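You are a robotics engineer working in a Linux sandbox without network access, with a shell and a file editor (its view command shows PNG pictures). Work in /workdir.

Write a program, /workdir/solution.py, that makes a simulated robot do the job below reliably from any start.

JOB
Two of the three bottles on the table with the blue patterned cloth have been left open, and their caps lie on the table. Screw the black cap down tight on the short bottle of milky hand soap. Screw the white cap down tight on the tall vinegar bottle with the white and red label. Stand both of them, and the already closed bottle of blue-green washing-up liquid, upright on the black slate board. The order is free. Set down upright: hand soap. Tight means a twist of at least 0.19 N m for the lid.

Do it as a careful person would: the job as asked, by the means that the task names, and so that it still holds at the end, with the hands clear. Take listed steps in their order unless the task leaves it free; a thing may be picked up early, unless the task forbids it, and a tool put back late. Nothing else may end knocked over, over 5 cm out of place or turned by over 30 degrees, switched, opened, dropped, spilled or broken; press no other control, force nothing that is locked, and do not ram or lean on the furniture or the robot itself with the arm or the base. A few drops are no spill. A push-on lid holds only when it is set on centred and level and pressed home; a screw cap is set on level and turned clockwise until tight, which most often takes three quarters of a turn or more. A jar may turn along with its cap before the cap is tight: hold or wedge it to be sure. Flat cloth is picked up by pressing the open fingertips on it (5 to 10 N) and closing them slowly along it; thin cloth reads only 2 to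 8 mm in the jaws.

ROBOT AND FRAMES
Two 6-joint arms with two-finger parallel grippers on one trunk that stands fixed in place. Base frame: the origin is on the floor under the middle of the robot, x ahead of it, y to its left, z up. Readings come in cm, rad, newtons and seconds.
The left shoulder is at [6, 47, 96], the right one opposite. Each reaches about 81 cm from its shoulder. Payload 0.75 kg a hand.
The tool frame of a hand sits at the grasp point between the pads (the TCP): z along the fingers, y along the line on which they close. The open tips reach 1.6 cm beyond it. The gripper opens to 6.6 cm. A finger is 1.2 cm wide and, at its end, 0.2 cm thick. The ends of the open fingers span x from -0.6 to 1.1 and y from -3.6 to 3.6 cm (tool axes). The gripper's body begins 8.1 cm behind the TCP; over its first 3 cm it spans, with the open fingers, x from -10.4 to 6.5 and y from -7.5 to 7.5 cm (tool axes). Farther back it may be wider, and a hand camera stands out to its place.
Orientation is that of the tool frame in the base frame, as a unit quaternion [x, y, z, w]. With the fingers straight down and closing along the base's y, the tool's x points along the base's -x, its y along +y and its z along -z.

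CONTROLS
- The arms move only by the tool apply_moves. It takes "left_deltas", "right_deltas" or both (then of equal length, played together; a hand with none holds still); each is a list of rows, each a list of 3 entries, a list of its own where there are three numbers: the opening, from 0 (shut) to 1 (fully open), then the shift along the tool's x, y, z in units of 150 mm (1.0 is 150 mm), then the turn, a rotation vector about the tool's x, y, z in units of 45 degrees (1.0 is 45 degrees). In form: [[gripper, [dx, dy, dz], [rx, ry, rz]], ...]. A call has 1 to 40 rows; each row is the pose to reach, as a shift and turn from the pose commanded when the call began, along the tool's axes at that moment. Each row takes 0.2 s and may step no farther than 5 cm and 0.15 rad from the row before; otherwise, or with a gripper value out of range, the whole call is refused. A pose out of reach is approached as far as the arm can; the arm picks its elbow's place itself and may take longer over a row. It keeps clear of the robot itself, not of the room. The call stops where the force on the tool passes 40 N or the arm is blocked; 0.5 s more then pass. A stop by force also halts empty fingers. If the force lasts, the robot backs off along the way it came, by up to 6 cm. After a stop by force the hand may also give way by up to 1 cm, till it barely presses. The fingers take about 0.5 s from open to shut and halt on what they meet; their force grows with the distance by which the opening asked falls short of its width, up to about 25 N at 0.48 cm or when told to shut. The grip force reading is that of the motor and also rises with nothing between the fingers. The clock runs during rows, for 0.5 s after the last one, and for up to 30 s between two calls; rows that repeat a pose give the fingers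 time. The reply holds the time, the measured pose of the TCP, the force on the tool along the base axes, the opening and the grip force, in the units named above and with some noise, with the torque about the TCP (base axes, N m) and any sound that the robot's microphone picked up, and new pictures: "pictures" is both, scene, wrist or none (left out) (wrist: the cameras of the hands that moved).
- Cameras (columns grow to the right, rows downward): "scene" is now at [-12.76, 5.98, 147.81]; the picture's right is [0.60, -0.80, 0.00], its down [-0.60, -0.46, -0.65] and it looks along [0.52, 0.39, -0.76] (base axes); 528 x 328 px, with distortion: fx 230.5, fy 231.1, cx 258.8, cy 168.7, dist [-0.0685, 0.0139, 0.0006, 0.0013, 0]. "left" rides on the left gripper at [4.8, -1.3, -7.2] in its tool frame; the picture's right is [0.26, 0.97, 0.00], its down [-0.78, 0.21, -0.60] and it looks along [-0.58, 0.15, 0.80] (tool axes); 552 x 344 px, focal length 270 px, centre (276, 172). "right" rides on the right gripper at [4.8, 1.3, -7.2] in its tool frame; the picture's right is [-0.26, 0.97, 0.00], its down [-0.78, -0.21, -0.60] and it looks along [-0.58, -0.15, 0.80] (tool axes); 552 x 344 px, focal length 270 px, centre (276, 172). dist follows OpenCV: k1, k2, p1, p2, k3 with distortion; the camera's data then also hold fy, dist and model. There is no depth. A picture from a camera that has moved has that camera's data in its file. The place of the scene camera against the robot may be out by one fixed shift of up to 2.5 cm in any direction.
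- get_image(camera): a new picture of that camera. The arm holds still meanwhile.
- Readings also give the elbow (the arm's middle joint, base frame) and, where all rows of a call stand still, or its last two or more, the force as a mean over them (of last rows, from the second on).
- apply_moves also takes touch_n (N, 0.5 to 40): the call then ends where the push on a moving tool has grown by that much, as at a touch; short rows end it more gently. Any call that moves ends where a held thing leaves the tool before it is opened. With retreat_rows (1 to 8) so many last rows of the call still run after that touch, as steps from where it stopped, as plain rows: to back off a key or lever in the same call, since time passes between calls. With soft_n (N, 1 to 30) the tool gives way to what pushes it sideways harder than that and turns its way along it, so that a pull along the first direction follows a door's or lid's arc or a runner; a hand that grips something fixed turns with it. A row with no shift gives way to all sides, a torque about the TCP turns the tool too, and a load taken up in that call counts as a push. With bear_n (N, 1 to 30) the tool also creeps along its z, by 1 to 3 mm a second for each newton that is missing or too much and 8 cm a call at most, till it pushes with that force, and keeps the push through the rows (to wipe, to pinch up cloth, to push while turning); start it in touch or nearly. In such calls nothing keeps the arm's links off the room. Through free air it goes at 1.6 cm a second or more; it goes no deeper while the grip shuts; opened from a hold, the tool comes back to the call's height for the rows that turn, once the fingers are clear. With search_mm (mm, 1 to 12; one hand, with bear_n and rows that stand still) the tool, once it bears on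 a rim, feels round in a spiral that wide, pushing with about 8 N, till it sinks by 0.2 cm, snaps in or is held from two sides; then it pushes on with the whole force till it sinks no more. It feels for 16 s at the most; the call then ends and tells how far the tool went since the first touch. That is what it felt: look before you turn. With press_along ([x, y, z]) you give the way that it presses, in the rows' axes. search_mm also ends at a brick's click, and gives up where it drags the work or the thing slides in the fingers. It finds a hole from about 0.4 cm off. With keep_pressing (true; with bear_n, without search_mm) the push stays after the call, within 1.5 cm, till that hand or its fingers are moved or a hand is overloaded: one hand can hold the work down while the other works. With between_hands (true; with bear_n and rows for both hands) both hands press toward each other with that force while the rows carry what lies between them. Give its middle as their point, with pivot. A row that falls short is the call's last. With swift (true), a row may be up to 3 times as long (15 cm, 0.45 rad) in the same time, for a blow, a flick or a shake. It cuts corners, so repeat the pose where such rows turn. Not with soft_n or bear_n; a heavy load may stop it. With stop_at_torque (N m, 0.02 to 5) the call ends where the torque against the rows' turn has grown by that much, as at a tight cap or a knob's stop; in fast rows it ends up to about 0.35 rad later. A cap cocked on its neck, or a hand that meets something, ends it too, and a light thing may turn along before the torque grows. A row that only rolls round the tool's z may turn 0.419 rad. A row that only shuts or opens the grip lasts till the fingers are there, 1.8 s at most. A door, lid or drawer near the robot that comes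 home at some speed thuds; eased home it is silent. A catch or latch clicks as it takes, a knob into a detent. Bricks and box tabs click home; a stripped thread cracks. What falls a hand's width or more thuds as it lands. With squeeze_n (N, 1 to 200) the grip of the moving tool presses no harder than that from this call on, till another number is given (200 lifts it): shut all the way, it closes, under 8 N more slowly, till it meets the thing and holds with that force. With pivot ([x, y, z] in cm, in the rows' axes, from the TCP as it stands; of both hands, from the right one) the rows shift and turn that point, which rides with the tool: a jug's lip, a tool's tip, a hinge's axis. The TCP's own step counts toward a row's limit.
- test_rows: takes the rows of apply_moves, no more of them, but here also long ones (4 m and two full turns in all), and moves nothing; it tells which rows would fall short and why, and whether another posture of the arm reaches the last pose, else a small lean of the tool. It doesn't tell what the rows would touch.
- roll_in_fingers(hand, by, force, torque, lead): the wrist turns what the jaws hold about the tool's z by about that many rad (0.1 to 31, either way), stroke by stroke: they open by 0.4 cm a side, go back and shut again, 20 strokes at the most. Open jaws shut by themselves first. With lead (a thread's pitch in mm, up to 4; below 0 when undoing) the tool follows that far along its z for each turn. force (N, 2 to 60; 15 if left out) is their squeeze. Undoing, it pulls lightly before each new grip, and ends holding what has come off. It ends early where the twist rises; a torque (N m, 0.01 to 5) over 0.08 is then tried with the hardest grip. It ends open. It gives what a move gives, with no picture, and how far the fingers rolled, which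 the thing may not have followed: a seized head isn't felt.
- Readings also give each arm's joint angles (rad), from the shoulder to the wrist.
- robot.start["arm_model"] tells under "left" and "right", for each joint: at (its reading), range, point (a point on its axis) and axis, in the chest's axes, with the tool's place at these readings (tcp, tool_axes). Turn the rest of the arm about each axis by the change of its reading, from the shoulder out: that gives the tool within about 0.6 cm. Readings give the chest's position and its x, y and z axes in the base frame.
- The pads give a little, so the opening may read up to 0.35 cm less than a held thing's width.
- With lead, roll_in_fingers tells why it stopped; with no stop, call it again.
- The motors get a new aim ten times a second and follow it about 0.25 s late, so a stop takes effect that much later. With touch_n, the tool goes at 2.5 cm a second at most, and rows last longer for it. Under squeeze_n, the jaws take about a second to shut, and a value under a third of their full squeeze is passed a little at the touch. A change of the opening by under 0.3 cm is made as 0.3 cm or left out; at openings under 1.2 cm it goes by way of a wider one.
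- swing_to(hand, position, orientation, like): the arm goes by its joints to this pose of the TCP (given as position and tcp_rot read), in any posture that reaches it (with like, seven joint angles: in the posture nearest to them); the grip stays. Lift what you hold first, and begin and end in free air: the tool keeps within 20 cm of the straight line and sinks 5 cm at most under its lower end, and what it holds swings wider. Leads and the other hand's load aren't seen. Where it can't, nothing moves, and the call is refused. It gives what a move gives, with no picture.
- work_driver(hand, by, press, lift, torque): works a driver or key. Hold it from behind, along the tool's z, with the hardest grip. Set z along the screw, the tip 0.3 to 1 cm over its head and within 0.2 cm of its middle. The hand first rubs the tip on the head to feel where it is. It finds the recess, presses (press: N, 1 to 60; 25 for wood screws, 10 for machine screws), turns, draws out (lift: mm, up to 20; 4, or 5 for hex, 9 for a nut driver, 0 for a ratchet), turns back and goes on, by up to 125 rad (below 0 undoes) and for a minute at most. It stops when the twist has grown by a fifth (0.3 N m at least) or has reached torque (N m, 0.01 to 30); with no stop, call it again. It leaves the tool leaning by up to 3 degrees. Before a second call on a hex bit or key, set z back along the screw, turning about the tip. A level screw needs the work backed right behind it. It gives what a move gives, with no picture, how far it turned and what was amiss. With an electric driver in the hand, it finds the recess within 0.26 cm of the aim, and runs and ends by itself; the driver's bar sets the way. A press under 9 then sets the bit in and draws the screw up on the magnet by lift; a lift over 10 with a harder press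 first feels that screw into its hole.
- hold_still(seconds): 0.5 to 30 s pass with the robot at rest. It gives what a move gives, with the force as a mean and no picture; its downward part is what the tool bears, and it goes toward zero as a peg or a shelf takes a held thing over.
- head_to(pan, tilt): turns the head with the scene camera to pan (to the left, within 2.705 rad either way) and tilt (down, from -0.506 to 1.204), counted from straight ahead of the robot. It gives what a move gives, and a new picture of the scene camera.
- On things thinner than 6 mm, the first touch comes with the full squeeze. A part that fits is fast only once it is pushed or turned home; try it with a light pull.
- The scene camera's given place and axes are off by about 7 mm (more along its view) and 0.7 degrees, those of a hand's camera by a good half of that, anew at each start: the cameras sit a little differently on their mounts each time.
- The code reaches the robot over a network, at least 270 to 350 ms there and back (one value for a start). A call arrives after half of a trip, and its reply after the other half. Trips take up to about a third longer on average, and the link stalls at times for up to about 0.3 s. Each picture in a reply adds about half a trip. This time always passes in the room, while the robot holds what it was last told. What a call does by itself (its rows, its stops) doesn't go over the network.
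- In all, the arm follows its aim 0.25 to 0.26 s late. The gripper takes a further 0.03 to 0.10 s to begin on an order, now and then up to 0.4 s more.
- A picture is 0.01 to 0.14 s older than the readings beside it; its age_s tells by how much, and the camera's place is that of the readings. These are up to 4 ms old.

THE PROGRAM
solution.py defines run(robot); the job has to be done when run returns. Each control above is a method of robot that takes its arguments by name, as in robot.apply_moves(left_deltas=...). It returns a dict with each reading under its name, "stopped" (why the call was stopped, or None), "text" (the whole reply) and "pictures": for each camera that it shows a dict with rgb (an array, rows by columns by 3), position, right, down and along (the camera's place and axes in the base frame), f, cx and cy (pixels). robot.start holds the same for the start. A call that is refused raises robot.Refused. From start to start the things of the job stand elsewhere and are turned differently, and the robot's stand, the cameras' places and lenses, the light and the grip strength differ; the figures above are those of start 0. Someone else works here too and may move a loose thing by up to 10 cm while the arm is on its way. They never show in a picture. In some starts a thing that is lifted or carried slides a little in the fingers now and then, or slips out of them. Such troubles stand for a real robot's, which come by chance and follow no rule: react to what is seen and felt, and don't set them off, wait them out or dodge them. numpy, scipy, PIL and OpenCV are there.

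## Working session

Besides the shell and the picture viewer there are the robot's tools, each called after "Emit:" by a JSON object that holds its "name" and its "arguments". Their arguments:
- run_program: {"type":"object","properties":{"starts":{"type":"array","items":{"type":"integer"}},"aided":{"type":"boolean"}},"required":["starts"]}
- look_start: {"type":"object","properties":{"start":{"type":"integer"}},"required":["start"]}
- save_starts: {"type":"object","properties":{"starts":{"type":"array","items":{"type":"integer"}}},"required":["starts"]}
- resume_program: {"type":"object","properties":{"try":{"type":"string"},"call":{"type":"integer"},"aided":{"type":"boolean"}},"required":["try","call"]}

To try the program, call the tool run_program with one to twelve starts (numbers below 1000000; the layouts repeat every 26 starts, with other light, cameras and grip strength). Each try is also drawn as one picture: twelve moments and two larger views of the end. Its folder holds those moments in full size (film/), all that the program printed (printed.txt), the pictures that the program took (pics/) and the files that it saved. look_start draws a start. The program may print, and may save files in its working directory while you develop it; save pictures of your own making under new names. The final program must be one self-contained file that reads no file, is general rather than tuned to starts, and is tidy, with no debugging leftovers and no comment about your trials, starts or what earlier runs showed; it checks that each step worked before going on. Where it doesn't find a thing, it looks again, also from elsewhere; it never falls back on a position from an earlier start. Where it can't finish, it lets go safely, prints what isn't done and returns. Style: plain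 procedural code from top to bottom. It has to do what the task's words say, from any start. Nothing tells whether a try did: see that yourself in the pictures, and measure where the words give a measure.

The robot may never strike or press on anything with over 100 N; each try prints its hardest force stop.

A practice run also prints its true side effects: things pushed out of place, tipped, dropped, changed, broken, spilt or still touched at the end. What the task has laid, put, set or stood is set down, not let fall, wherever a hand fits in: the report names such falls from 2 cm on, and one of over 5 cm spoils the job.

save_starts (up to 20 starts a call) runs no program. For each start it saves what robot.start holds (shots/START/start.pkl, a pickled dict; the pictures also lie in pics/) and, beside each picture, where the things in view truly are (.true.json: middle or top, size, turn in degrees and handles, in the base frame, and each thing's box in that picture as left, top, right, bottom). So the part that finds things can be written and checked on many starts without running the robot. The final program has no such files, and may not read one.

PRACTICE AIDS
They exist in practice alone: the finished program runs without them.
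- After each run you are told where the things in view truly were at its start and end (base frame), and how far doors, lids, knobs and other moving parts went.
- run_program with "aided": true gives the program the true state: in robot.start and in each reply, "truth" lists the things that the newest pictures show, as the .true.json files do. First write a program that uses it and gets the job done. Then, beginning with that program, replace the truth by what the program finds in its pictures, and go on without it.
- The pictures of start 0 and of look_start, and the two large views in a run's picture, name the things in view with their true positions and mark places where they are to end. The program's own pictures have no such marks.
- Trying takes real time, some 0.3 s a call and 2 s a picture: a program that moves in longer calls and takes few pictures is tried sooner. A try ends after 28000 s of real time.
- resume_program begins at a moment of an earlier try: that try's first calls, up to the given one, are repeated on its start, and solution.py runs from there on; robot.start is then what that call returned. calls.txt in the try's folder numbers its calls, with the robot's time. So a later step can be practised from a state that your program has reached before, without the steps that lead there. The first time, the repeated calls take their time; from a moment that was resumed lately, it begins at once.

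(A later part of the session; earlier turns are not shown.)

Emit:
{"name": "run_program", "arguments": {"starts": [0,1,2,4], "aided": true}}

```text
start 0: the program ran to its end; ended at 719 s after 239 calls; force stops 0; side effects: none; picture: runs/025_start0/film.png
truly, at the start (base frame, cm): washing-up liquid bottle middle [30.8, 18.3, 84.8], turned 74.0 degrees; slate board middle [67.9, 17.2, 75.8], turned -170.0 degrees; hand soap bottle middle [42.0, 34.0, 82.8], turned 0.0 degrees; vinegar cleaner bottle middle [45.6, 12.7, 88.3], turned -153.0 degrees; lid middle [30.8, 18.3, 94.2], turned 74.0 degrees; lid middle [32.0, 37.0, 75.7], turned 0.0 degrees
truly, at the end (base frame, cm): washing-up liquid bottle middle [73.9, 19.2, 86.6], turned 133.0 degrees; slate board middle [67.9, 17.2, 75.8], turned -170.0 degrees; hand soap bottle middle [28.4, 10.1, 82.8], turned -5.0 degrees; vinegar cleaner bottle middle [45.6, 12.7, 88.3], turned -153.0 degrees
 0.46  true [45.6, 12.7, 88.3] tilt 0 yaw -153.0
[156 429s] found white cap [31.9   3.03 75.07] 0.69 
== checkpoint 156 located
[156 429s] move hand soap left 0.30 [28.29 10.08 -1.4 ] [73.29 19.08 -0.7 ] 40.50  true [28.4, 10.1, 82.8] tilt 0 yaw -5.0
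[158 443s] confirm hand soap [-0.25  1.66  0.  ] 0.14  true [28.4, 10.1, 82.8] tilt 0 yaw -5.0
Looking again: the hand soap is not where it was.
[158 443s] trouble washi [73.9, 19.2, 86.6] t0; slate [67.9, 17.2, 75.8] t0; hand  [28.4, 10.1, 82.8] t0; vineg [45.6, 12.7, 88.3] t0; lid [28.4, 10.1, 90.2] t0; lid [32.0, 3.0, 75.7] t0 
[195 558s] slate [66.5 17.5] 8.50 0.35 
[195 558s] found washing-up liquid [51.55 41.84 75.07] 0.23  true [73.9, 19.2, 86.6] tilt 0 yaw 133.0
[195 558s] found hand soap [28.23 10.13 75.07] 0.41  true [28.4, 10.1, 82.8] tilt 0 yaw -5.0
[195 558s] found vinegar [45.37 12.67 75.07] 0.48  true [45.6, 12.7, 88.3] tilt 0 yaw -153.0
[195 558s] found white cap [31.87  2.95 75.07] 0.76 
== checkpoint 195 located
[195 558s] move washing-up liquid left 0.30 [51.55 41.84 -0.87] [74.05 19.34 -0.7 ] 29.28  true [73.9, 19.2, 86.6] tilt 0 yaw 133.0
[197 572s] confirm washing-up liquid [ 1.72 -2.04  0.  ] 0.41  true [73.9, 19.2, 86.6] tilt 0 yaw 133.0
Looking again: the washing-up liquid is not where it was.
[197 572s] trouble washi [73.9, 19.2, 86.6] t0; slate [67.9, 17.2, 75.8] t0; hand  [28.4, 10.1, 82.8] t0; vineg [45.6, 12.7, 88.3] t0; lid [73.9, 19.2, 96.0] t0; lid [28.4, 10.1, 90.2] t0 
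[232 691s] slate [67.  17.5] 10.00 0.51 
[232 691s] found washing-up liquid [73.28 19.23 76.87] 0.23  true [73.9, 19.2, 86.6] tilt 0 yaw 133.0
[232 691s] found hand soap [28.27  9.99 75.07] 0.32  true [28.4, 10.1, 82.8] tilt 0 yaw -5.0
[232 691s] found vinegar [45.42 12.71 75.07] 0.49  true [45.6, 12.7, 88.3] tilt 0 yaw -153.0
[232 691s] found white cap [31.87  3.02 75.07] 0.67 
== checkpoint 232 located
[232 691s] move hand soap left 0.30 [28.27  9.99 -1.4 ] [64.27 15.99 -0.87] 24.36  true [28.4, 10.1, 82.8] tilt 0 yaw -5.0
[234 705s] confirm hand soap [-0.1   1.83  0.  ] 0.13  true [28.4, 10.1, 82.8] tilt 0 yaw -5.0
Looking again: the hand soap is not where it was.
[234 705s] trouble washi [73.9, 19.2, 86.6] t0; slate [67.9, 17.2, 75.8] t0; hand  [28.4, 10.1, 82.8] t0; vineg [45.6, 12.7, 88.3] t0; lid [28.4, 10.1, 90.2] t0; lid [32.0, 3.0, 75.7] t0 
Not done: the vinegar is not capped tight; the hand soap does not stand on the slate; the vinegar does not stand on the slate.
real 2410 [(167, 2066), (72, 279)]

start 1: the program ran to its end; ended at 970 s after 337 calls; force stops 0; side effects: pink cleaner/cap is still touched; picture: runs/025_start1/film.png
truly, at the start (base frame, cm): washing-up liquid bottle middle [38.5, -7.1, 84.8], turned -48.0 degrees; slate board middle [64.0, -10.0, 75.8], turned 0.0 degrees; hand soap bottle middle [42.0, 4.0, 82.8], turned 0.0 degrees; vinegar cleaner bottle middle [31.3, -17.6, 88.3], turned 119.0 degrees; lid middle [38.5, -7.1, 94.2], turned -48.0 degrees; lid middle [32.0, 7.0, 75.7], turned 0.0 degrees; lid middle [32.0, -27.0, 75.7], turned 0.0 degrees
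truly, at the end (base frame, cm): washing-up liquid bottle middle [70.4, -11.3, 86.6], turned -129.0 degrees; slate board middle [64.0, -10.0, 75.8], turned 0.0 degrees; hand soap bottle middle [61.8, -10.1, 84.6], turned -15.0 degrees; vinegar cleaner bottle middle [31.3, -17.6, 88.3], turned 119.0 degrees; lid middle [16.8, -34.0, 130.5], turned -38.0 degrees
0.1, 84.6] t0; vineg [31.3, -17.6, 88.3] t0; lid [29.8, -18.4, 106.1] t1; lid [61.8, -10.1, 92.0] t0; lid [70.4, -11.3, 96.0] t0 
[252 706s] slate [ 63.  -10.5] -2.00 0.35 
[252 706s] found washing-up liquid [ 60.97 -16.02  76.69] 0.23  true [70.4, -11.3, 86.6] tilt 0 yaw -129.0
[252 706s] found hand soap [ 61.83 -10.94  76.69] 0.23  true [61.8, -10.1, 84.6] tilt 0 yaw -15.0
[252 706s] found vinegar [ 31.33 -18.14  74.89] 0.28  true [31.3, -17.6, 88.3] tilt 0 yaw 119.0
[256 719s]   descended [-0.15 -0.16 -0.34] 
== checkpoint 259 located
[260 730s] work cost vinegar 7.63 None  true [31.3, -17.6, 88.3] tilt 0 yaw 119.0
[260 730s] cap vinegar right  true [31.3, -17.6, 88.3] tilt 0 yaw 119.0
[262 739s] confirm white cap [0.05 0.2  0.  ] 0.99 
[264 742s]   descended [-0.03 -0.19 -0.14] 
[268 748s]   descended [-0.13 -0.15 -0.1 ] 
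[269 750s] gripped white cap 2.80 [-0.1  -0.12  1.72] 
[273 766s] confirm vinegar [-1.8 -1.8  0. ] 0.00  true [31.3, -17.6, 88.3] tilt 0 yaw 119.0
Looking again: the vinegar is not where it was.
[273 766s] trouble washi [70.4, -11.3, 86.6] t0; slate [64.0, -10.0, 75.8] t0; hand  [61.8, -10.1, 84.6] t0; vineg [31.3, -17.6, 88.3] t0; lid [29.9, -18.5, 106.2] t0; lid [61.8, -10.1, 92.0] t0; lid [70.4, -11.3, 96.0] t0 
[312 895s] slate [ 63. -10.] 4.00 0.41 
[312 895s] found washing-up liquid [ 62.11 -11.76  76.69] 0.22  true [70.4, -11.3, 86.6] tilt 0 yaw -129.0
[312 895s] found hand soap [ 61.61 -10.79  76.69] 0.37  true [61.8, -10.1, 84.6] tilt 0 yaw -15.0
[312 895s] found vinegar [ 31.25 -18.14  74.89] 0.24  true [31.3, -17.6, 88.3] tilt 0 yaw 119.0
[316 911s]   descended [-0.17 -0.19 -0.15] 
== checkpoint 319 located
[320 922s] work cost vinegar 7.53 None  true [31.3, -17.6, 88.3] tilt 0 yaw 119.0
[320 922s] cap vinegar right  true [31.3, -17.6, 88.3] tilt 0 yaw 119.0
[322 928s] confirm white cap [0.05 0.07 0.  ] 0.85 
[324 932s]   descended [ 0.18  0.17 -0.03] 
[328 937s]   descended [-0.05 -0.19 -0.04] 
[329 939s] gripped white cap 2.80 [-0.05 -0.03  1.81] 
[333 956s] confirm vinegar [-1.8 -1.8  0. ] 0.00  true [31.3, -17.6, 88.3] tilt 0 yaw 119.0
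Looking again: the vinegar is not where it was.
[333 956s] trouble washi [70.4, -11.3, 86.6] t0; slate [64.0, -10.0, 75.8] t0; hand  [61.8, -10.1, 84.6] t0; vineg [31.3, -17.6, 88.3] t0; lid [29.7, -18.6, 106.3] t1; lid [61.8, -10.1, 92.0] t0; lid [70.4, -11.3, 96.0] t0 
Not done: the vinegar is not capped tight; the vinegar does not stand on the slate.
real 2097 [(246, 1776), (91, 254)]

start 2: the program ran to its end; ended at 899 s after 324 calls; force stops 0; side effects: none; picture: runs/025_start2/film.png
truly, at the start (base frame, cm): washing-up liquid bottle middle [42.8, 6.1, 84.8], turned -108.0 degrees; slate board middle [64.0, 10.0, 75.8], turned 0.0 degrees; hand soap bottle middle [42.0, 24.0, 82.8], turned 0.0 degrees; vinegar cleaner bottle middle [42.0, -4.0, 88.3], turned 0.0 degrees; lid middle [42.8, 6.1, 94.2], turned -108.0 degrees; lid middle [32.0, 27.0, 75.7], turned 0.0 degrees
truly, at the end (base frame, cm): washing-up liquid bottle middle [68.5, 11.2, 86.6], turned -90.0 degrees; slate board middle [64.0, 10.0, 75.8], turned 0.0 degrees; hand soap bottle middle [60.4, 10.3, 84.6], turned 6.0 degrees; vinegar cleaner bottle middle [37.0, -16.6, 88.3], turned 4.0 degrees
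ue [68.5, 11.2, 86.6] tilt 0 yaw -90.0
Looking again: the washing-up liquid is not where it was.
[221 580s] trouble washi [68.5, 11.2, 86.6] t0; slate [64.0, 10.0, 75.8] t0; hand  [60.4, 10.3, 84.6] t0; vineg [37.0, -16.6, 88.3] t0; lid [60.4, 10.3, 92.0] t0; lid [68.5, 11.2, 96.0] t0; lid [31.1, -1.6, 75.7] t0 
[259 693s] slate [63. 10.] -2.00 0.35 
[259 693s] found washing-up liquid [ 62.77 -12.1   75.15] 0.24  true [68.5, 11.2, 86.6] tilt 0 yaw -90.0
[259 693s] found hand soap [60.23  9.88 76.95] 0.24  true [60.4, 10.3, 84.6] tilt 0 yaw 6.0
[259 693s] found vinegar [ 36.92 -16.84  75.15] 0.35  true [37.0, -16.6, 88.3] tilt 0 yaw 4.0
[259 693s] found white cap [31.17 -1.92 75.15] 0.45 
== checkpoint 259 located
[259 693s] work cost vinegar 7.54 None  true [37.0, -16.6, 88.3] tilt 0 yaw 4.0
[259 693s] cap vinegar right  true [37.0, -16.6, 88.3] tilt 0 yaw 4.0
[261 708s] confirm white cap [-0.05  0.07  0.  ] 0.21 
[263 711s]   descended [0.05 0.03 0.05] 
[267 717s]   descended [-0.05 -0.03 -0.07] 
[268 718s] gripped white cap 2.86 [-0.02  0.    1.77] 
[272 734s] confirm vinegar [-1.8 -1.8 -0. ] 0.00  true [37.0, -16.6, 88.3] tilt 0 yaw 4.0
Looking again: the vinegar is not where it was.
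[272 734s] trouble washi [68.5, 11.2, 86.6] t0; slate [64.0, 10.0, 75.8] t0; hand  [60.4, 10.3, 84.6] t0; vineg [37.0, -16.6, 88.3] t0; lid [35.3, -17.6, 106.4] t1; lid [60.4, 10.3, 92.0] t0; lid [68.5, 11.2, 96.0] t0 
[309 848s] slate [63.5 10. ] -0.50 0.38 
[309 848s] found washing-up liquid [49.33 -4.14 75.15] 0.17  true [68.5, 11.2, 86.6] tilt 0 yaw -90.0
[309 848s] found hand soap [60.3   9.99 76.95] 0.28  true [60.4, 10.3, 84.6] tilt 0 yaw 6.0
[309 848s] found vinegar [ 36.9  -16.84  75.15] 0.37  true [37.0, -16.6, 88.3] tilt 0 yaw 4.0
[313 864s]   descended [0.06 0.21 0.42] 
== checkpoint 316 located
[317 874s] move washing-up liquid left 0.30 [49.33 -4.14 -0.35] [52.33  9.36 -0.35] 371.71  true [68.5, 11.2, 86.6] tilt 0 yaw -90.0
[319 885s] confirm washing-up liquid [-1.8 -1.8 -0. ] 0.00  true [68.5, 11.2, 86.6] tilt 0 yaw -90.0
Looking again: the washing-up liquid is not where it was.
[319 885s] trouble washi [68.5, 11.2, 86.6] t0; slate [64.0, 10.0, 75.8] t0; hand  [60.4, 10.3, 84.6] t0; vineg [37.0, -16.6, 88.3] t0; lid [31.1, -1.6, 75.7] t0; lid [60.4, 10.3, 92.0] t0; lid [68.5, 11.2, 96.0] t0 
Not done: the vinegar is not capped tight; the washing-up liquid does not stand on the slate; the vinegar does not stand on the slate.
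real 3378 [(233, 2907), (91, 402)]

start 4: the program ran to its end; ended at 906 s after 308 calls; force stops 0; side effects: none; picture: runs/025_start4/film.png
truly, at the start (base frame, cm): washing-up liquid bottle middle [27.8, -3.7, 84.8], turned -110.0 degrees; slate board middle [58.5, 4.8, 75.8], turned -178.0 degrees; hand soap bottle middle [37.0, 19.0, 82.8], turned 0.0 degrees; vinegar cleaner bottle middle [37.0, -9.0, 88.3], turned 0.0 degrees; lid middle [27.8, -3.7, 94.2], turned -110.0 degrees; lid middle [27.0, -12.0, 75.7], turned 0.0 degrees; lid middle [27.0, 22.0, 75.7], turned 0.0 degrees
truly, at the end (base frame, cm): washing-up liquid bottle middle [65.7, 5.0, 86.6], turned -71.0 degrees; slate board middle [58.5, 4.8, 75.8], turned -178.0 degrees; hand soap bottle middle [55.8, 5.4, 84.6], turned -8.0 degrees; vinegar cleaner bottle middle [35.7, -14.6, 88.3], turned 0.0 degrees
s] move washing-up liquid right 0.65 [ 55.32 -14.07   1.4 ] [46.32  3.93  1.4 ] 331.02  true [65.7, 5.0, 86.6] tilt 0 yaw -71.0
[220 620s] confirm washing-up liquid [ 2.17 -1.8   0.  ] 0.12  true [65.7, 5.0, 86.6] tilt 0 yaw -71.0
Looking again: the washing-up liquid is not where it was.
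[220 620s] trouble washi [65.7, 5.0, 86.6] t0; slate [58.5, 4.8, 75.8] t0; hand  [55.8, 5.4, 84.6] t0; vineg [35.7, -14.6, 88.3] t0; lid [55.8, 5.4, 92.0] t0; lid [65.7, 5.0, 96.0] t0; lid [31.9, -1.5, 75.7] t0 
[260 740s] slate [57.  5.] 1.00 0.39 
[260 740s] found washing-up liquid [ 48.48 -19.63  75.13] 0.17  true [65.7, 5.0, 86.6] tilt 0 yaw -71.0
[260 740s] found hand soap [54.95  5.3  76.93] 0.41  true [55.8, 5.4, 84.6] tilt 0 yaw -8.0
[260 740s] found vinegar [ 34.8  -14.74  75.13] 0.56  true [35.7, -14.6, 88.3] tilt 0 yaw 0.0
[260 740s] found white cap [31.22 -1.51 75.13] 0.25 
== checkpoint 260 located
[260 740s] move washing-up liquid right 0.65 [ 48.48 -19.63   1.57] [46.98  4.37  1.4 ] 304.36  true [65.7, 5.0, 86.6] tilt 0 yaw -71.0
[262 753s] confirm washing-up liquid [-1.8 -1.8  0. ] 0.00  true [65.7, 5.0, 86.6] tilt 0 yaw -71.0
Looking again: the washing-up liquid is not where it was.
[262 753s] trouble washi [65.7, 5.0, 86.6] t0; slate [58.5, 4.8, 75.8] t0; hand  [55.8, 5.4, 84.6] t0; vineg [35.7, -14.6, 88.3] t0; lid [55.8, 5.4, 92.0] t0; lid [65.7, 5.0, 96.0] t0; lid [31.9, -1.5, 75.7] t0 
[301 880s] slate [57.  5.] 1.00 0.33 
[301 880s] found washing-up liquid [ 54.82 -15.66  75.13] 0.23  true [65.7, 5.0, 86.6] tilt 0 yaw -71.0
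[301 880s] found hand soap [54.86  5.39 76.93] 0.21  true [55.8, 5.4, 84.6] tilt 0 yaw -8.0
[301 880s] found vinegar [ 34.75 -14.65  75.13] 0.51  true [35.7, -14.6, 88.3] tilt 0 yaw 0.0
[301 880s] found white cap [31.19 43.72 75.13] 0.31 
== checkpoint 301 located
[301 880s] move washing-up liquid right 0.65 [ 54.82 -15.66   1.4 ] [45.82  3.84  1.4 ] 363.39  true [65.7, 5.0, 86.6] tilt 0 yaw -71.0
[303 892s] confirm washing-up liquid [ 0.83 -2.08  0.  ] 0.18  true [65.7, 5.0, 86.6] tilt 0 yaw -71.0
Looking again: the washing-up liquid is not where it was.
[303 892s] trouble washi [65.7, 5.0, 86.6] t0; slate [58.5, 4.8, 75.8] t0; hand  [55.8, 5.4, 84.6] t0; vineg [35.7, -14.6, 88.3] t0; lid [55.8, 5.4, 92.0] t0; lid [65.7, 5.0, 96.0] t0; lid [31.9, -1.5, 75.7] t0 
Not done: the vinegar is not capped tight; the washing-up liquid does not stand on the slate; the vinegar does not stand on the slate.
real 3240 [(218, 2804), (90, 366)]
```

```bash
cd /workdir/runs; cat 025_start0/printed.txt | head -150
```

```text
[33 103s] calibrated True 20.00 75.07 [722, 493, 649, 744, 486, 683, 723, 625, 447, 627, 725, 386, 553] 
[33 103s] slate [67.  17.5] 10.00 0.63 
[33 103s] found washing-up liquid [30.65 18.06 75.07] 0.40  true [30.8, 18.3, 84.8] tilt 0 yaw 74.0
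[33 103s] found hand soap [41.69 33.99 75.07] 0.51  true [42.0, 34.0, 82.8] tilt 0 yaw 0.0
[33 103s] found vinegar [45.39 12.69 75.07] 0.51  true [45.6, 12.7, 88.3] tilt 0 yaw -153.0
[33 103s] found black cap [31.62 36.87 75.07] 0.35 
[33 103s] found white cap [31.91  2.94 75.07] 0.81 
== checkpoint 33 located
[33 103s] move washing-up liquid left 0.30 [30.65 18.06 -1.57] [74.15 19.56 -0.7 ] 46.37  true [30.8, 18.3, 84.8] tilt 0 yaw 74.0
[35 129s] confirm washing-up liquid [0.11 0.34 0.  ] 0.48  true [30.8, 18.3, 84.8] tilt 0 yaw 74.0
[39 135s] gripped washing-up liquid 2.12 [-0.08 -0.07 16.99]  true [30.8, 18.3, 84.8] tilt 0 yaw 74.0
[42 141s] carry washing-up liquid 2.04 [ 0.31 -0.06 -0.03]  true [40.0, 19.4, 87.5] tilt 1 yaw 37.0
[43 144s] carry washing-up liquid 1.44 [-0.2   0.27 -0.09]  true [50.0, 22.7, 89.0] tilt 2 yaw 64.0
[44 147s] carry washing-up liquid 1.44 [ 0.12  0.18 -0.37]  true [60.9, 22.6, 88.8] tilt 3 yaw 95.0
[45 149s] carry washing-up liquid 1.44 [-0.06  0.15 -0.34]  true [71.3, 20.9, 88.8] tilt 3 yaw 130.0
[46 151s] carry washing-up liquid 1.44 [ 0.02 -0.06 -0.06]  true [74.4, 19.2, 89.1] tilt 3 yaw 132.0
[49 155s]   descended [-0.04 -0.09 -0.02] 
[50 158s] down washing-up liquid [ 0.02 -0.11 -0.31] 1.44  true [74.4, 19.1, 86.7] tilt 3 yaw 133.0
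[53 164s] stands washing-up liquid [-0.64  0.2  -0.  ] 0.51  true [73.9, 19.2, 86.6] tilt 0 yaw 133.0
== checkpoint 53 step
[54 170s] work cost hand soap inf 11.38  true [42.0, 34.0, 82.8] tilt 0 yaw 0.0
[54 170s] move hand soap left 0.30 [41.69 33.99 -1.75] [28.19  9.99 -1.75] 11.38  true [42.0, 34.0, 82.8] tilt 0 yaw 0.0
[56 179s] confirm hand soap [0.21 0.15 0.  ] 0.52  true [42.0, 34.0, 82.8] tilt 0 yaw 0.0
[61 187s] gripped hand soap 2.20 [-0.01  0.08 14.49]  true [42.1, 34.0, 82.8] tilt 0 yaw -4.0
[64 193s] carry hand soap 2.20 [0.15 0.12 0.03]  true [40.5, 23.5, 85.3] tilt 1 yaw -5.0
[65 196s] carry hand soap 2.20 [ 0.11 -0.07 -0.02]  true [30.0, 12.8, 84.9] tilt 1 yaw -5.0
[66 198s] carry hand soap 2.20 [-0.12  0.11 -0.16]  true [28.2, 10.0, 84.7] tilt 0 yaw -5.0
[69 202s]   descended [ 0.01 -0.02  0.09] 
[70 204s] down hand soap [ 0.1  -0.07  0.11] 2.20  true [28.4, 9.8, 82.8] tilt 0 yaw -5.0
[73 210s] stands hand soap [-0.08 -0.07  0.  ] 0.53  true [28.3, 9.8, 82.8] tilt 0 yaw -5.0
== checkpoint 73 step
[74 215s] work cost hand soap 1.91 None  true [28.3, 9.8, 82.8] tilt 0 yaw -5.0
[74 215s] cap hand soap left  true [28.3, 9.8, 82.8] tilt 0 yaw -5.0
[76 219s] confirm black cap [0.15 0.15 0.  ] 1.00 
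[78 223s]   descended [ 0.02 -0.08  0.01] 
[82 228s]   descended [-0.11  0.04 -0.04] 
[83 230s] gripped black cap 2.80 [-0.14  0.07  1.76] 
[87 243s] confirm hand soap [0.2 0.1 0. ] 1.00  true [28.3, 9.8, 82.8] tilt 0 yaw -5.0
[91 250s] gripped hand soap 6.12 [ 0.05 -0.37  7.79]  true [28.4, 9.9, 82.8] tilt 0 yaw -5.0
== checkpoint 91 held
[93 252s] held cap [-0.18  0.09  0.1  -0.02] 0.63 
[93 252s] ring hand soap [-0.17  0.06 -0.37 -0.  ] 0.69  true [28.4, 10.0, 82.8] tilt 0 yaw -5.0
[97 258s]   descended [0.07 0.05 0.05] 
[98 262s] set hand soap [ 0.16 -0.09  0.84] lid [28.4, 10.1, 90.7] t7 y123.0  true [28.4, 10.0, 82.8] tilt 0 yaw -5.0
[101 266s] cap on neck hand soap [ 0.08 -0.03 -0.1   0.  ] 0.71 lid [28.4, 10.1, 90.6] t0 y124.0  true [28.4, 10.0, 82.8] tilt 0 yaw -5.0
[105 272s]   descended [-0.   -0.16  0.03] 
[106 273s] regripped hand soap 2.80  true [28.4, 10.1, 82.8] tilt 0 yaw -5.0
   [107] stopped: stopped in row 34 (left hand): the torque grew by the amount asked; the commanded pose is now the measured one
[112 289s] tighten [0.41 0.4  0.5  0.29 0.43] 2.72 
[112 289s] turned hand soap 5.04 True [ 0.44  0.09 16.21] lid [28.4, 10.2, 90.3] t0 y-146.0  true [28.4, 10.1, 82.8] tilt 0 yaw -5.0
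[117 297s] stands hand soap [-1.8 -1.8  0. ] 0.00  true [28.4, 10.1, 82.8] tilt 0 yaw -5.0
== checkpoint 118 step
[119 309s] move hand soap left 0.30 [28.32  9.97 -1.4 ] [64.32 15.97 -0.87] 21.05  true [28.4, 10.1, 82.8] tilt 0 yaw -5.0
[121 319s] confirm hand soap [-0.12  1.83  0.  ] 0.13  true [28.4, 10.1, 82.8] tilt 0 yaw -5.0
Looking again: the hand soap is not where it was.
[121 319s] trouble washi [73.9, 19.2, 86.6] t0; slate [67.9, 17.2, 75.8] t0; hand  [28.4, 10.1, 82.8] t0; vineg [45.6, 12.7, 88.3] t0; lid [28.4, 10.1, 90.2] t0; lid [32.0, 3.0, 75.7] t0 
[156 429s] slate [66.5 17. ] 8.50 0.45 
[156 429s] found washing-up liquid [60.6   0.7  75.07] 0.24  true [73.9, 19.2, 86.6] tilt 0 yaw 133.0
[156 429s] found hand soap [28.29 10.08 75.07] 0.39  true [28.4, 10.1, 82.8] tilt 0 yaw -5.0
[156 429s] found vinegar [45.41 12.79 75.07] 0.46  true [45.6, 12.7, 88.3] tilt 0 yaw -153.0
[156 429s] found white cap [31.9   3.03 75.07] 0.69 
== checkpoint 156 located
[156 429s] move hand soap left 0.30 [28.29 10.08 -1.4 ] [73.29 19.08 -0.7 ] 40.50  true [28.4, 10.1, 82.8] tilt 0 yaw -5.0
[158 443s] confirm hand soap [-0.25  1.66  0.  ] 0.14  true [28.4, 10.1, 82.8] tilt 0 yaw -5.0
Looking again: the hand soap is not where it was.
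[158 443s] trouble washi [73.9, 19.2, 86.6] t0; slate [67.9, 17.2, 75.8] t0; hand  [28.4, 10.1, 82.8] t0; vineg [45.6, 12.7, 88.3] t0; lid [28.4, 10.1, 90.2] t0; lid [32.0, 3.0, 75.7] t0 
[195 558s] slate [66.5 17.5] 8.50 0.35 
[195 558s] found washing-up liquid [51.55 41.84 75.07] 0.23  true [73.9, 19.2, 86.6] tilt 0 yaw 133.0
[195 558s] found hand soap [28.23 10.13 75.07] 0.41  true [28.4, 10.1, 82.8] tilt 0 yaw -5.0
[195 558s] found vinegar [45.37 12.67 75.07] 0.48  true [45.6, 12.7, 88.3] tilt 0 yaw -153.0
[195 558s] found white cap [31.87  2.95 75.07] 0.76 
== checkpoint 195 located
[195 558s] move washing-up liquid left 0.30 [51.55 41.84 -0.87] [74.05 19.34 -0.7 ] 29.28  true [73.9, 19.2, 86.6] tilt 0 yaw 133.0
[197 572s] confirm washing-up liquid [ 1.72 -2.04  0.  ] 0.41  true [73.9, 19.2, 86.6] tilt 0 yaw 133.0
Looking again: the washing-up liquid is not where it was.
[197 572s] trouble washi [73.9, 19.2, 86.6] t0; slate [67.9, 17.2, 75.8] t0; hand  [28.4, 10.1, 82.8] t0; vineg [45.6, 12.7, 88.3] t0; lid [73.9, 19.2, 96.0] t0; lid [28.4, 10.1, 90.2] t0 
[232 691s] slate [67.  17.5] 10.00 0.51 
[232 691s] found washing-up liquid [73.28 19.23 76.87] 0.23  true [73.9, 19.2, 86.6] tilt 0 yaw 133.0
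[232 691s] found hand soap [28.27  9.99 75.07] 0.32  true [28.4, 10.1, 82.8] tilt 0 yaw -5.0
[232 691s] found vinegar [45.42 12.71 75.07] 0.49  true [45.6, 12.7, 88.3] tilt 0 yaw -153.0
[232 691s] found white cap [31.87  3.02 75.07] 0.67 
== checkpoint 232 located
[232 691s] move hand soap left 0.30 [28.27  9.99 -1.4 ] [64.27 15.99 -0.87] 24.36  true [28.4, 10.1, 82.8] tilt 0 yaw -5.0
[234 705s] confirm hand soap [-0.1   1.83  0.  ] 0.13  true [28.4, 10.1, 82.8] tilt 0 yaw -5.0
Looking again: the hand soap is not where it was.
[234 705s] trouble washi [73.9, 19.2, 86.6] t0; slate [67.9, 17.2, 75.8] t0; hand  [28.4, 10.1, 82.8] t0; vineg [45.6, 12.7, 88.3] t0; lid [28.4, 10.1, 90.2] t0; lid [32.0, 3.0, 75.7] t0 
Not done: the vinegar is not capped tight; the hand soap does not stand on the slate; the vinegar does not stand on the slate.
real 2410 [(167, 2066), (72, 279)]
```

```bash
cd /workdir/runs; cat 025_start1/printed.txt | cut -c1-220 | head -130
```

```text
[34 100s] calibrated True -6.00 74.89 [260, 640, 528, 437, 791, 843, 637, 693, 650, 672, 669, 858, 767, 842] 
[34 100s] slate [ 63.5 -10.5] -0.50 0.81 
[34 100s] found washing-up liquid [38.67 -7.62 74.89] 0.57  true [38.5, -7.1, 84.8] tilt 0 yaw -48.0
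[34 100s] found hand soap [42.23  3.52 74.89] 0.47  true [42.0, 4.0, 82.8] tilt 0 yaw 0.0
[34 100s] found vinegar [ 31.19 -17.98  74.89] 0.27  true [31.3, -17.6, 88.3] tilt 0 yaw 119.0
[34 100s] found black cap [32.1   6.56 74.89] 0.58 
[34 100s] found white cap [ 31.77 -27.37  74.89] 0.65 
== checkpoint 34 located
[34 100s] move washing-up liquid right 0.30 [38.67 -7.62  2.27] [ 70.17 -12.12   0.87] 46.73  true [38.5, -7.1, 84.8] tilt 0 yaw -48.0
[36 126s] confirm washing-up liquid [-0.76  0.12  0.  ] 0.83  true [38.5, -7.1, 84.8] tilt 0 yaw -48.0
[41 135s] gripped washing-up liquid 2.24 [-0.03  0.01 17.13]  true [38.4, -7.2, 84.8] tilt 1 yaw -48.0
[45 142s] carry washing-up liquid 2.24 [0.2  0.15 0.13]  true [49.6, -8.5, 88.9] tilt 1 yaw -88.0
[46 145s] carry washing-up liquid 2.24 [-0.29 -0.22  0.41]  true [59.4, -10.3, 89.2] tilt 1 yaw -106.0
[47 148s] carry washing-up liquid 2.24 [0.12 0.12 0.08]  true [70.1, -11.2, 88.9] tilt 1 yaw -128.0
[50 152s]   descended [ 0.07  0.03 -0.23] 
[51 154s] down washing-up liquid [0.17 0.3  0.03] 2.24  true [70.2, -11.2, 86.6] tilt 1 yaw -128.0
[54 159s] stands washing-up liquid [0.25 0.   0.  ] 0.60  true [70.4, -11.3, 86.6] tilt 0 yaw -129.0
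== checkpoint 54 step
[55 166s] work cost hand soap inf 18.08  true [42.0, 4.0, 82.8] tilt 0 yaw 0.0
[55 166s] move hand soap left 0.30 [42.23  3.52 -1.92] [42.23  9.52 -1.92] 18.08  true [42.0, 4.0, 82.8] tilt 0 yaw 0.0
[57 175s] confirm hand soap [-0.42  0.48  0.  ] 0.62  true [42.0, 4.0, 82.8] tilt 0 yaw 0.0
[63 184s] gripped hand soap 2.20 [ 0.07 -0.14 14.3 ]  true [42.0, 4.0, 82.8] tilt 0 yaw 1.0
[67 191s] carry hand soap 2.20 [ 0.22 -0.26  0.37]  true [42.4, 9.4, 85.4] tilt 1 yaw 3.0
[70 195s]   descended [-0.18  0.1   0.06] 
[71 198s] down hand soap [-0.01 -0.08  0.06] 2.16  true [42.1, 9.7, 82.9] tilt 2 yaw 4.0
[74 203s] stands hand soap [-0.58  0.43  0.  ] 0.56  true [41.9, 9.9, 82.8] tilt 0 yaw 4.0
== checkpoint 74 step
[75 208s] work cost hand soap 15.82 15.11  true [41.9, 9.9, 82.8] tilt 0 yaw 4.0
[75 208s] cap hand soap left  true [41.9, 9.9, 82.8] tilt 0 yaw 4.0
[77 218s] confirm black cap [-0.05  0.59  0.  ] 0.91 
[79 221s]   descended [-0.   -0.    0.03] 
[83 226s]   descended [ 0.17 -0.08 -0.05] 
[84 228s] gripped black cap 2.84 [ 0.19 -0.07  1.78] 
[89 250s] confirm hand soap [ 0.7 -0.3  0. ] 0.48  true [41.9, 9.9, 82.8] tilt 0 yaw 4.0
[93 257s] gripped hand soap 6.08 [-0.25  0.02  7.56]  true [41.9, 10.3, 82.9] tilt 0 yaw 11.0
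== checkpoint 93 held
[95 259s] held cap [-0.16  0.01 -0.2  -0.02] 0.71 
[95 259s] ring hand soap [-0.43  0.5  -0.35 -0.  ] 0.62  true [41.9, 10.3, 82.8] tilt 0 yaw 11.0
[99 266s]   descended [-0.04  0.05  0.11] 
[100 269s] set hand soap [ 0.16 -0.16  0.38] lid [41.8, 10.5, 91.3] t9 y-119.0  true [42.0, 10.3, 82.8] tilt 0 yaw 11.0
[101 272s] set hand soap [ 0.55 -0.12  1.15] lid [42.0, 10.2, 90.5] t0 y-118.0  true [42.0, 10.2, 82.8] tilt 0 yaw 10.0
[104 277s] cap on neck hand soap [ 0.19 -0.14 -0.13  0.  ] 0.70 lid [41.9, 10.3, 90.6] t0 y-118.0  true [42.0, 10.3, 82.8] tilt 0 yaw 11.0
[108 283s]   descended [-0.05 -0.02  0.17] 
[109 284s] regripped hand soap 2.80  true [42.0, 10.3, 82.8] tilt 0 yaw 11.0
   [110] stopped: stopped in row 34 (left hand): the torque grew by the amount asked; the commanded pose is now the measured one
[114 298s] tighten [0.35 0.37 0.43 0.51] 2.80 
[114 298s] turned hand soap 4.89 True [ 0.16  0.14 16.23] lid [41.9, 10.3, 90.3] t0 y-30.0  true [41.9, 10.3, 82.8] tilt 0 yaw 10.0
[119 307s] stands hand soap [-1.8 -1.8  0. ] 0.00  true [41.8, 10.2, 82.8] tilt 0 yaw 14.0
== checkpoint 121 step
[122 323s] move hand soap right 0.65 [42.1   9.93  0.7 ] [ 61.6  -11.07   0.17] 21.94  true [41.8, 10.2, 82.8] tilt 0 yaw 14.0
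[124 335s] confirm hand soap [ 0.   -0.25  0.  ] 0.61  true [41.8, 10.2, 82.8] tilt 0 yaw 14.0
[129 343s] gripped hand soap 2.64 [-0.1  -0.09 15.43]  true [41.8, 10.3, 82.8] tilt 0 yaw 14.0
[133 350s] carry hand soap 2.64 [ 0.04 -0.01  0.07]  true [49.5, 0.2, 86.8] tilt 0 yaw -6.0
[134 354s] carry hand soap 2.64 [-0.02 -0.11  0.24]  true [60.1, -9.8, 87.1] tilt 0 yaw -16.0
[135 355s] carry hand soap 2.64 [-0.06  0.06  0.04]  true [61.6, -10.0, 86.9] tilt 1 yaw -16.0
[138 359s]   descended [0.07 0.02 0.04] 
[139 362s] down hand soap [ 0.19  0.17 -0.05] 2.64  true [61.8, -10.0, 84.6] tilt 1 yaw -15.0
[142 367s] stands hand soap [ 0.15 -0.05  0.  ] 0.79  true [61.8, -10.1, 84.6] tilt 0 yaw -15.0
== checkpoint 142 step
[143 374s] work cost vinegar 7.96 None  true [31.3, -17.6, 88.3] tilt 0 yaw 119.0
[143 374s] cap vinegar right  true [31.3, -17.6, 88.3] tilt 0 yaw 119.0
[145 380s] confirm white cap [0.05 0.05 0.  ] 1.00 
[147 383s]   descended [-0.01 -0.05  0.09] 
[151 389s]   descended [ 0.22  0.07 -0.12] 
[152 391s] gripped white cap 2.80 [ 0.19 -0.02  1.7 ] 
[157 413s] confirm vinegar [-1.8 -1.8  0. ] 0.00  true [31.3, -17.6, 88.3] tilt 0 yaw 119.0
Looking again: the vinegar is not where it was.
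[157 413s] trouble washi [70.4, -11.3, 86.6] t0; slate [64.0, -10.0, 75.8] t0; hand  [61.8, -10.1, 84.6] t0; vineg [31.3, -17.6, 88.3] t0; lid [30.0, -18.0, 106.0] t0; lid [61.8, -10.1, 92.0] t0; lid [70.4, -11.3, 96.0] 
[194 531s] slate [63.  -9.5] 4.00 0.39 
[194 531s] found washing-up liquid [ 67.64 -11.26  76.69] 0.27  true [70.4, -11.3, 86.6] tilt 0 yaw -129.0
[194 531s] found hand soap [ 61.44 -10.73  76.69] 0.25  true [61.8, -10.1, 84.6] tilt 0 yaw -15.0
[194 531s] found vinegar [ 31.3  -18.03  74.89] 0.39  true [31.3, -17.6, 88.3] tilt 0 yaw 119.0
[198 545s]   descended [-0.02 -0.01 -0.14] 
== checkpoint 201 located
[202 556s] work cost vinegar 7.31 None  true [31.3, -17.6, 88.3] tilt 0 yaw 119.0
[202 556s] cap vinegar right  true [31.3, -17.6, 88.3] tilt 0 yaw 119.0
[204 563s] confirm white cap [ 0.1  -0.05  0.  ] 0.45 
[206 566s]   descended [ 0.03 -0.07 -0.  ] 
[210 571s]   descended [-0.06 -0.11 -0.09] 
[211 573s] gripped white cap 2.80 [ 0.02 -0.04  1.74] 
[215 589s] confirm vinegar [-1.8 -1.8  0. ] 0.00  true [31.3, -17.6, 88.3] tilt 0 yaw 119.0
Looking again: the vinegar is not where it was.
[215 589s] trouble washi [70.4, -11.3, 86.6] t0; slate [64.0, -10.0, 75.8] t0; hand  [61.8, -10.1, 84.6] t0; vineg [31.3, -17.6, 88.3] t0; lid [29.8, -18.4, 106.1] t1; lid [61.8, -10.1, 92.0] t0; lid [70.4, -11.3, 96.0] 
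[252 706s] slate [ 63.  -10.5] -2.00 0.35 
[252 706s] found washing-up liquid [ 60.97 -16.02  76.69] 0.23  true [70.4, -11.3, 86.6] tilt 0 yaw -129.0
[252 706s] found hand soap [ 61.83 -10.94  76.69] 0.23  true [61.8, -10.1, 84.6] tilt 0 yaw -15.0
[252 706s] found vinegar [ 31.33 -18.14  74.89] 0.28  true [31.3, -17.6, 88.3] tilt 0 yaw 119.0
[256 719s]   descended [-0.15 -0.16 -0.34] 
== checkpoint 259 located
[260 730s] work cost vinegar 7.63 None  true [31.3, -17.6, 88.3] tilt 0 yaw 119.0
[260 730s] cap vinegar right  true [31.3, -17.6, 88.3] tilt 0 yaw 119.0
[262 739s] confirm white cap [0.05 0.2  0.  ] 0.99 
[264 742s]   descended [-0.03 -0.19 -0.14] 
[268 748s]   descended [-0.13 -0.15 -0.1 ] 
[269 750s] gripped white cap 2.80 [-0.1  -0.12  1.72] 
[273 766s] confirm vinegar [-1.8 -1.8  0. ] 0.00  true [31.3, -17.6, 88.3] tilt 0 yaw 119.0
Looking again: the vinegar is not where it was.
[273 766s] trouble washi [70.4, -11.3, 86.6] t0; slate [64.0, -10.0, 75.8] t0; hand  [61.8, -10.1, 84.6] t0; vineg [31.3, -17.6, 88.3] t0; lid [29.9, -18.5, 106.2] t0; lid [61.8, -10.1, 92.0] t0; lid [70.4, -11.3, 96.0] 
[312 895s] slate [ 63. -10.] 4.00 0.41 
[312 895s] found washing-up liquid [ 62.11 -11.76  76.69] 0.22  true [70.4, -11.3, 86.6] tilt 0 yaw -129.0
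[312 895s] found hand soap [ 61.61 -10.79  76.69] 0.37  true [61.8, -10.1, 84.6] tilt 0 yaw -15.0
[312 895s] found vinegar [ 31.25 -18.14  74.89] 0.24  true [31.3, -17.6, 88.3] tilt 0 yaw 119.0
[316 911s]   descended [-0.17 -0.19 -0.15] 
== checkpoint 319 located
[320 922s] work cost vinegar 7.53 None  true [31.3, -17.6, 88.3] tilt 0 yaw 119.0
[320 922s] cap vinegar right  true [31.3, -17.6, 88.3] tilt 0 yaw 119.0
[322 928s] confirm white cap [0.05 0.07 0.  ] 0.85 
[324 932s]   descended [ 0.18  0.17 -0.03] 
[328 937s]   descended [-0.05 -0.19 -0.04] 
[329 939s] gripped white cap 2.80 [-0.05 -0.03  1.81] 
[333 956s] confirm vinegar [-1.8 -1.8  0. ] 0.00  true [31.3, -17.6, 88.3] tilt 0 yaw 119.0
Looking again: the vinegar is not where it was.
[333 956s] trouble washi [70.4, -11.3, 86.6] t0; slate [64.0, -10.0, 75.8] t0; hand  [61.8, -10.1, 84.6] t0; vineg [31.3, -17.6, 88.3] t0; lid [29.7, -18.6, 106.3] t1; lid [61.8, -10.1, 92.0] t0; lid [70.4, -11.3, 96.0] 
Not done: the vinegar is not capped tight; the vinegar does not stand on the slate.
real 2097 [(246, 1776), (91, 254)]
```

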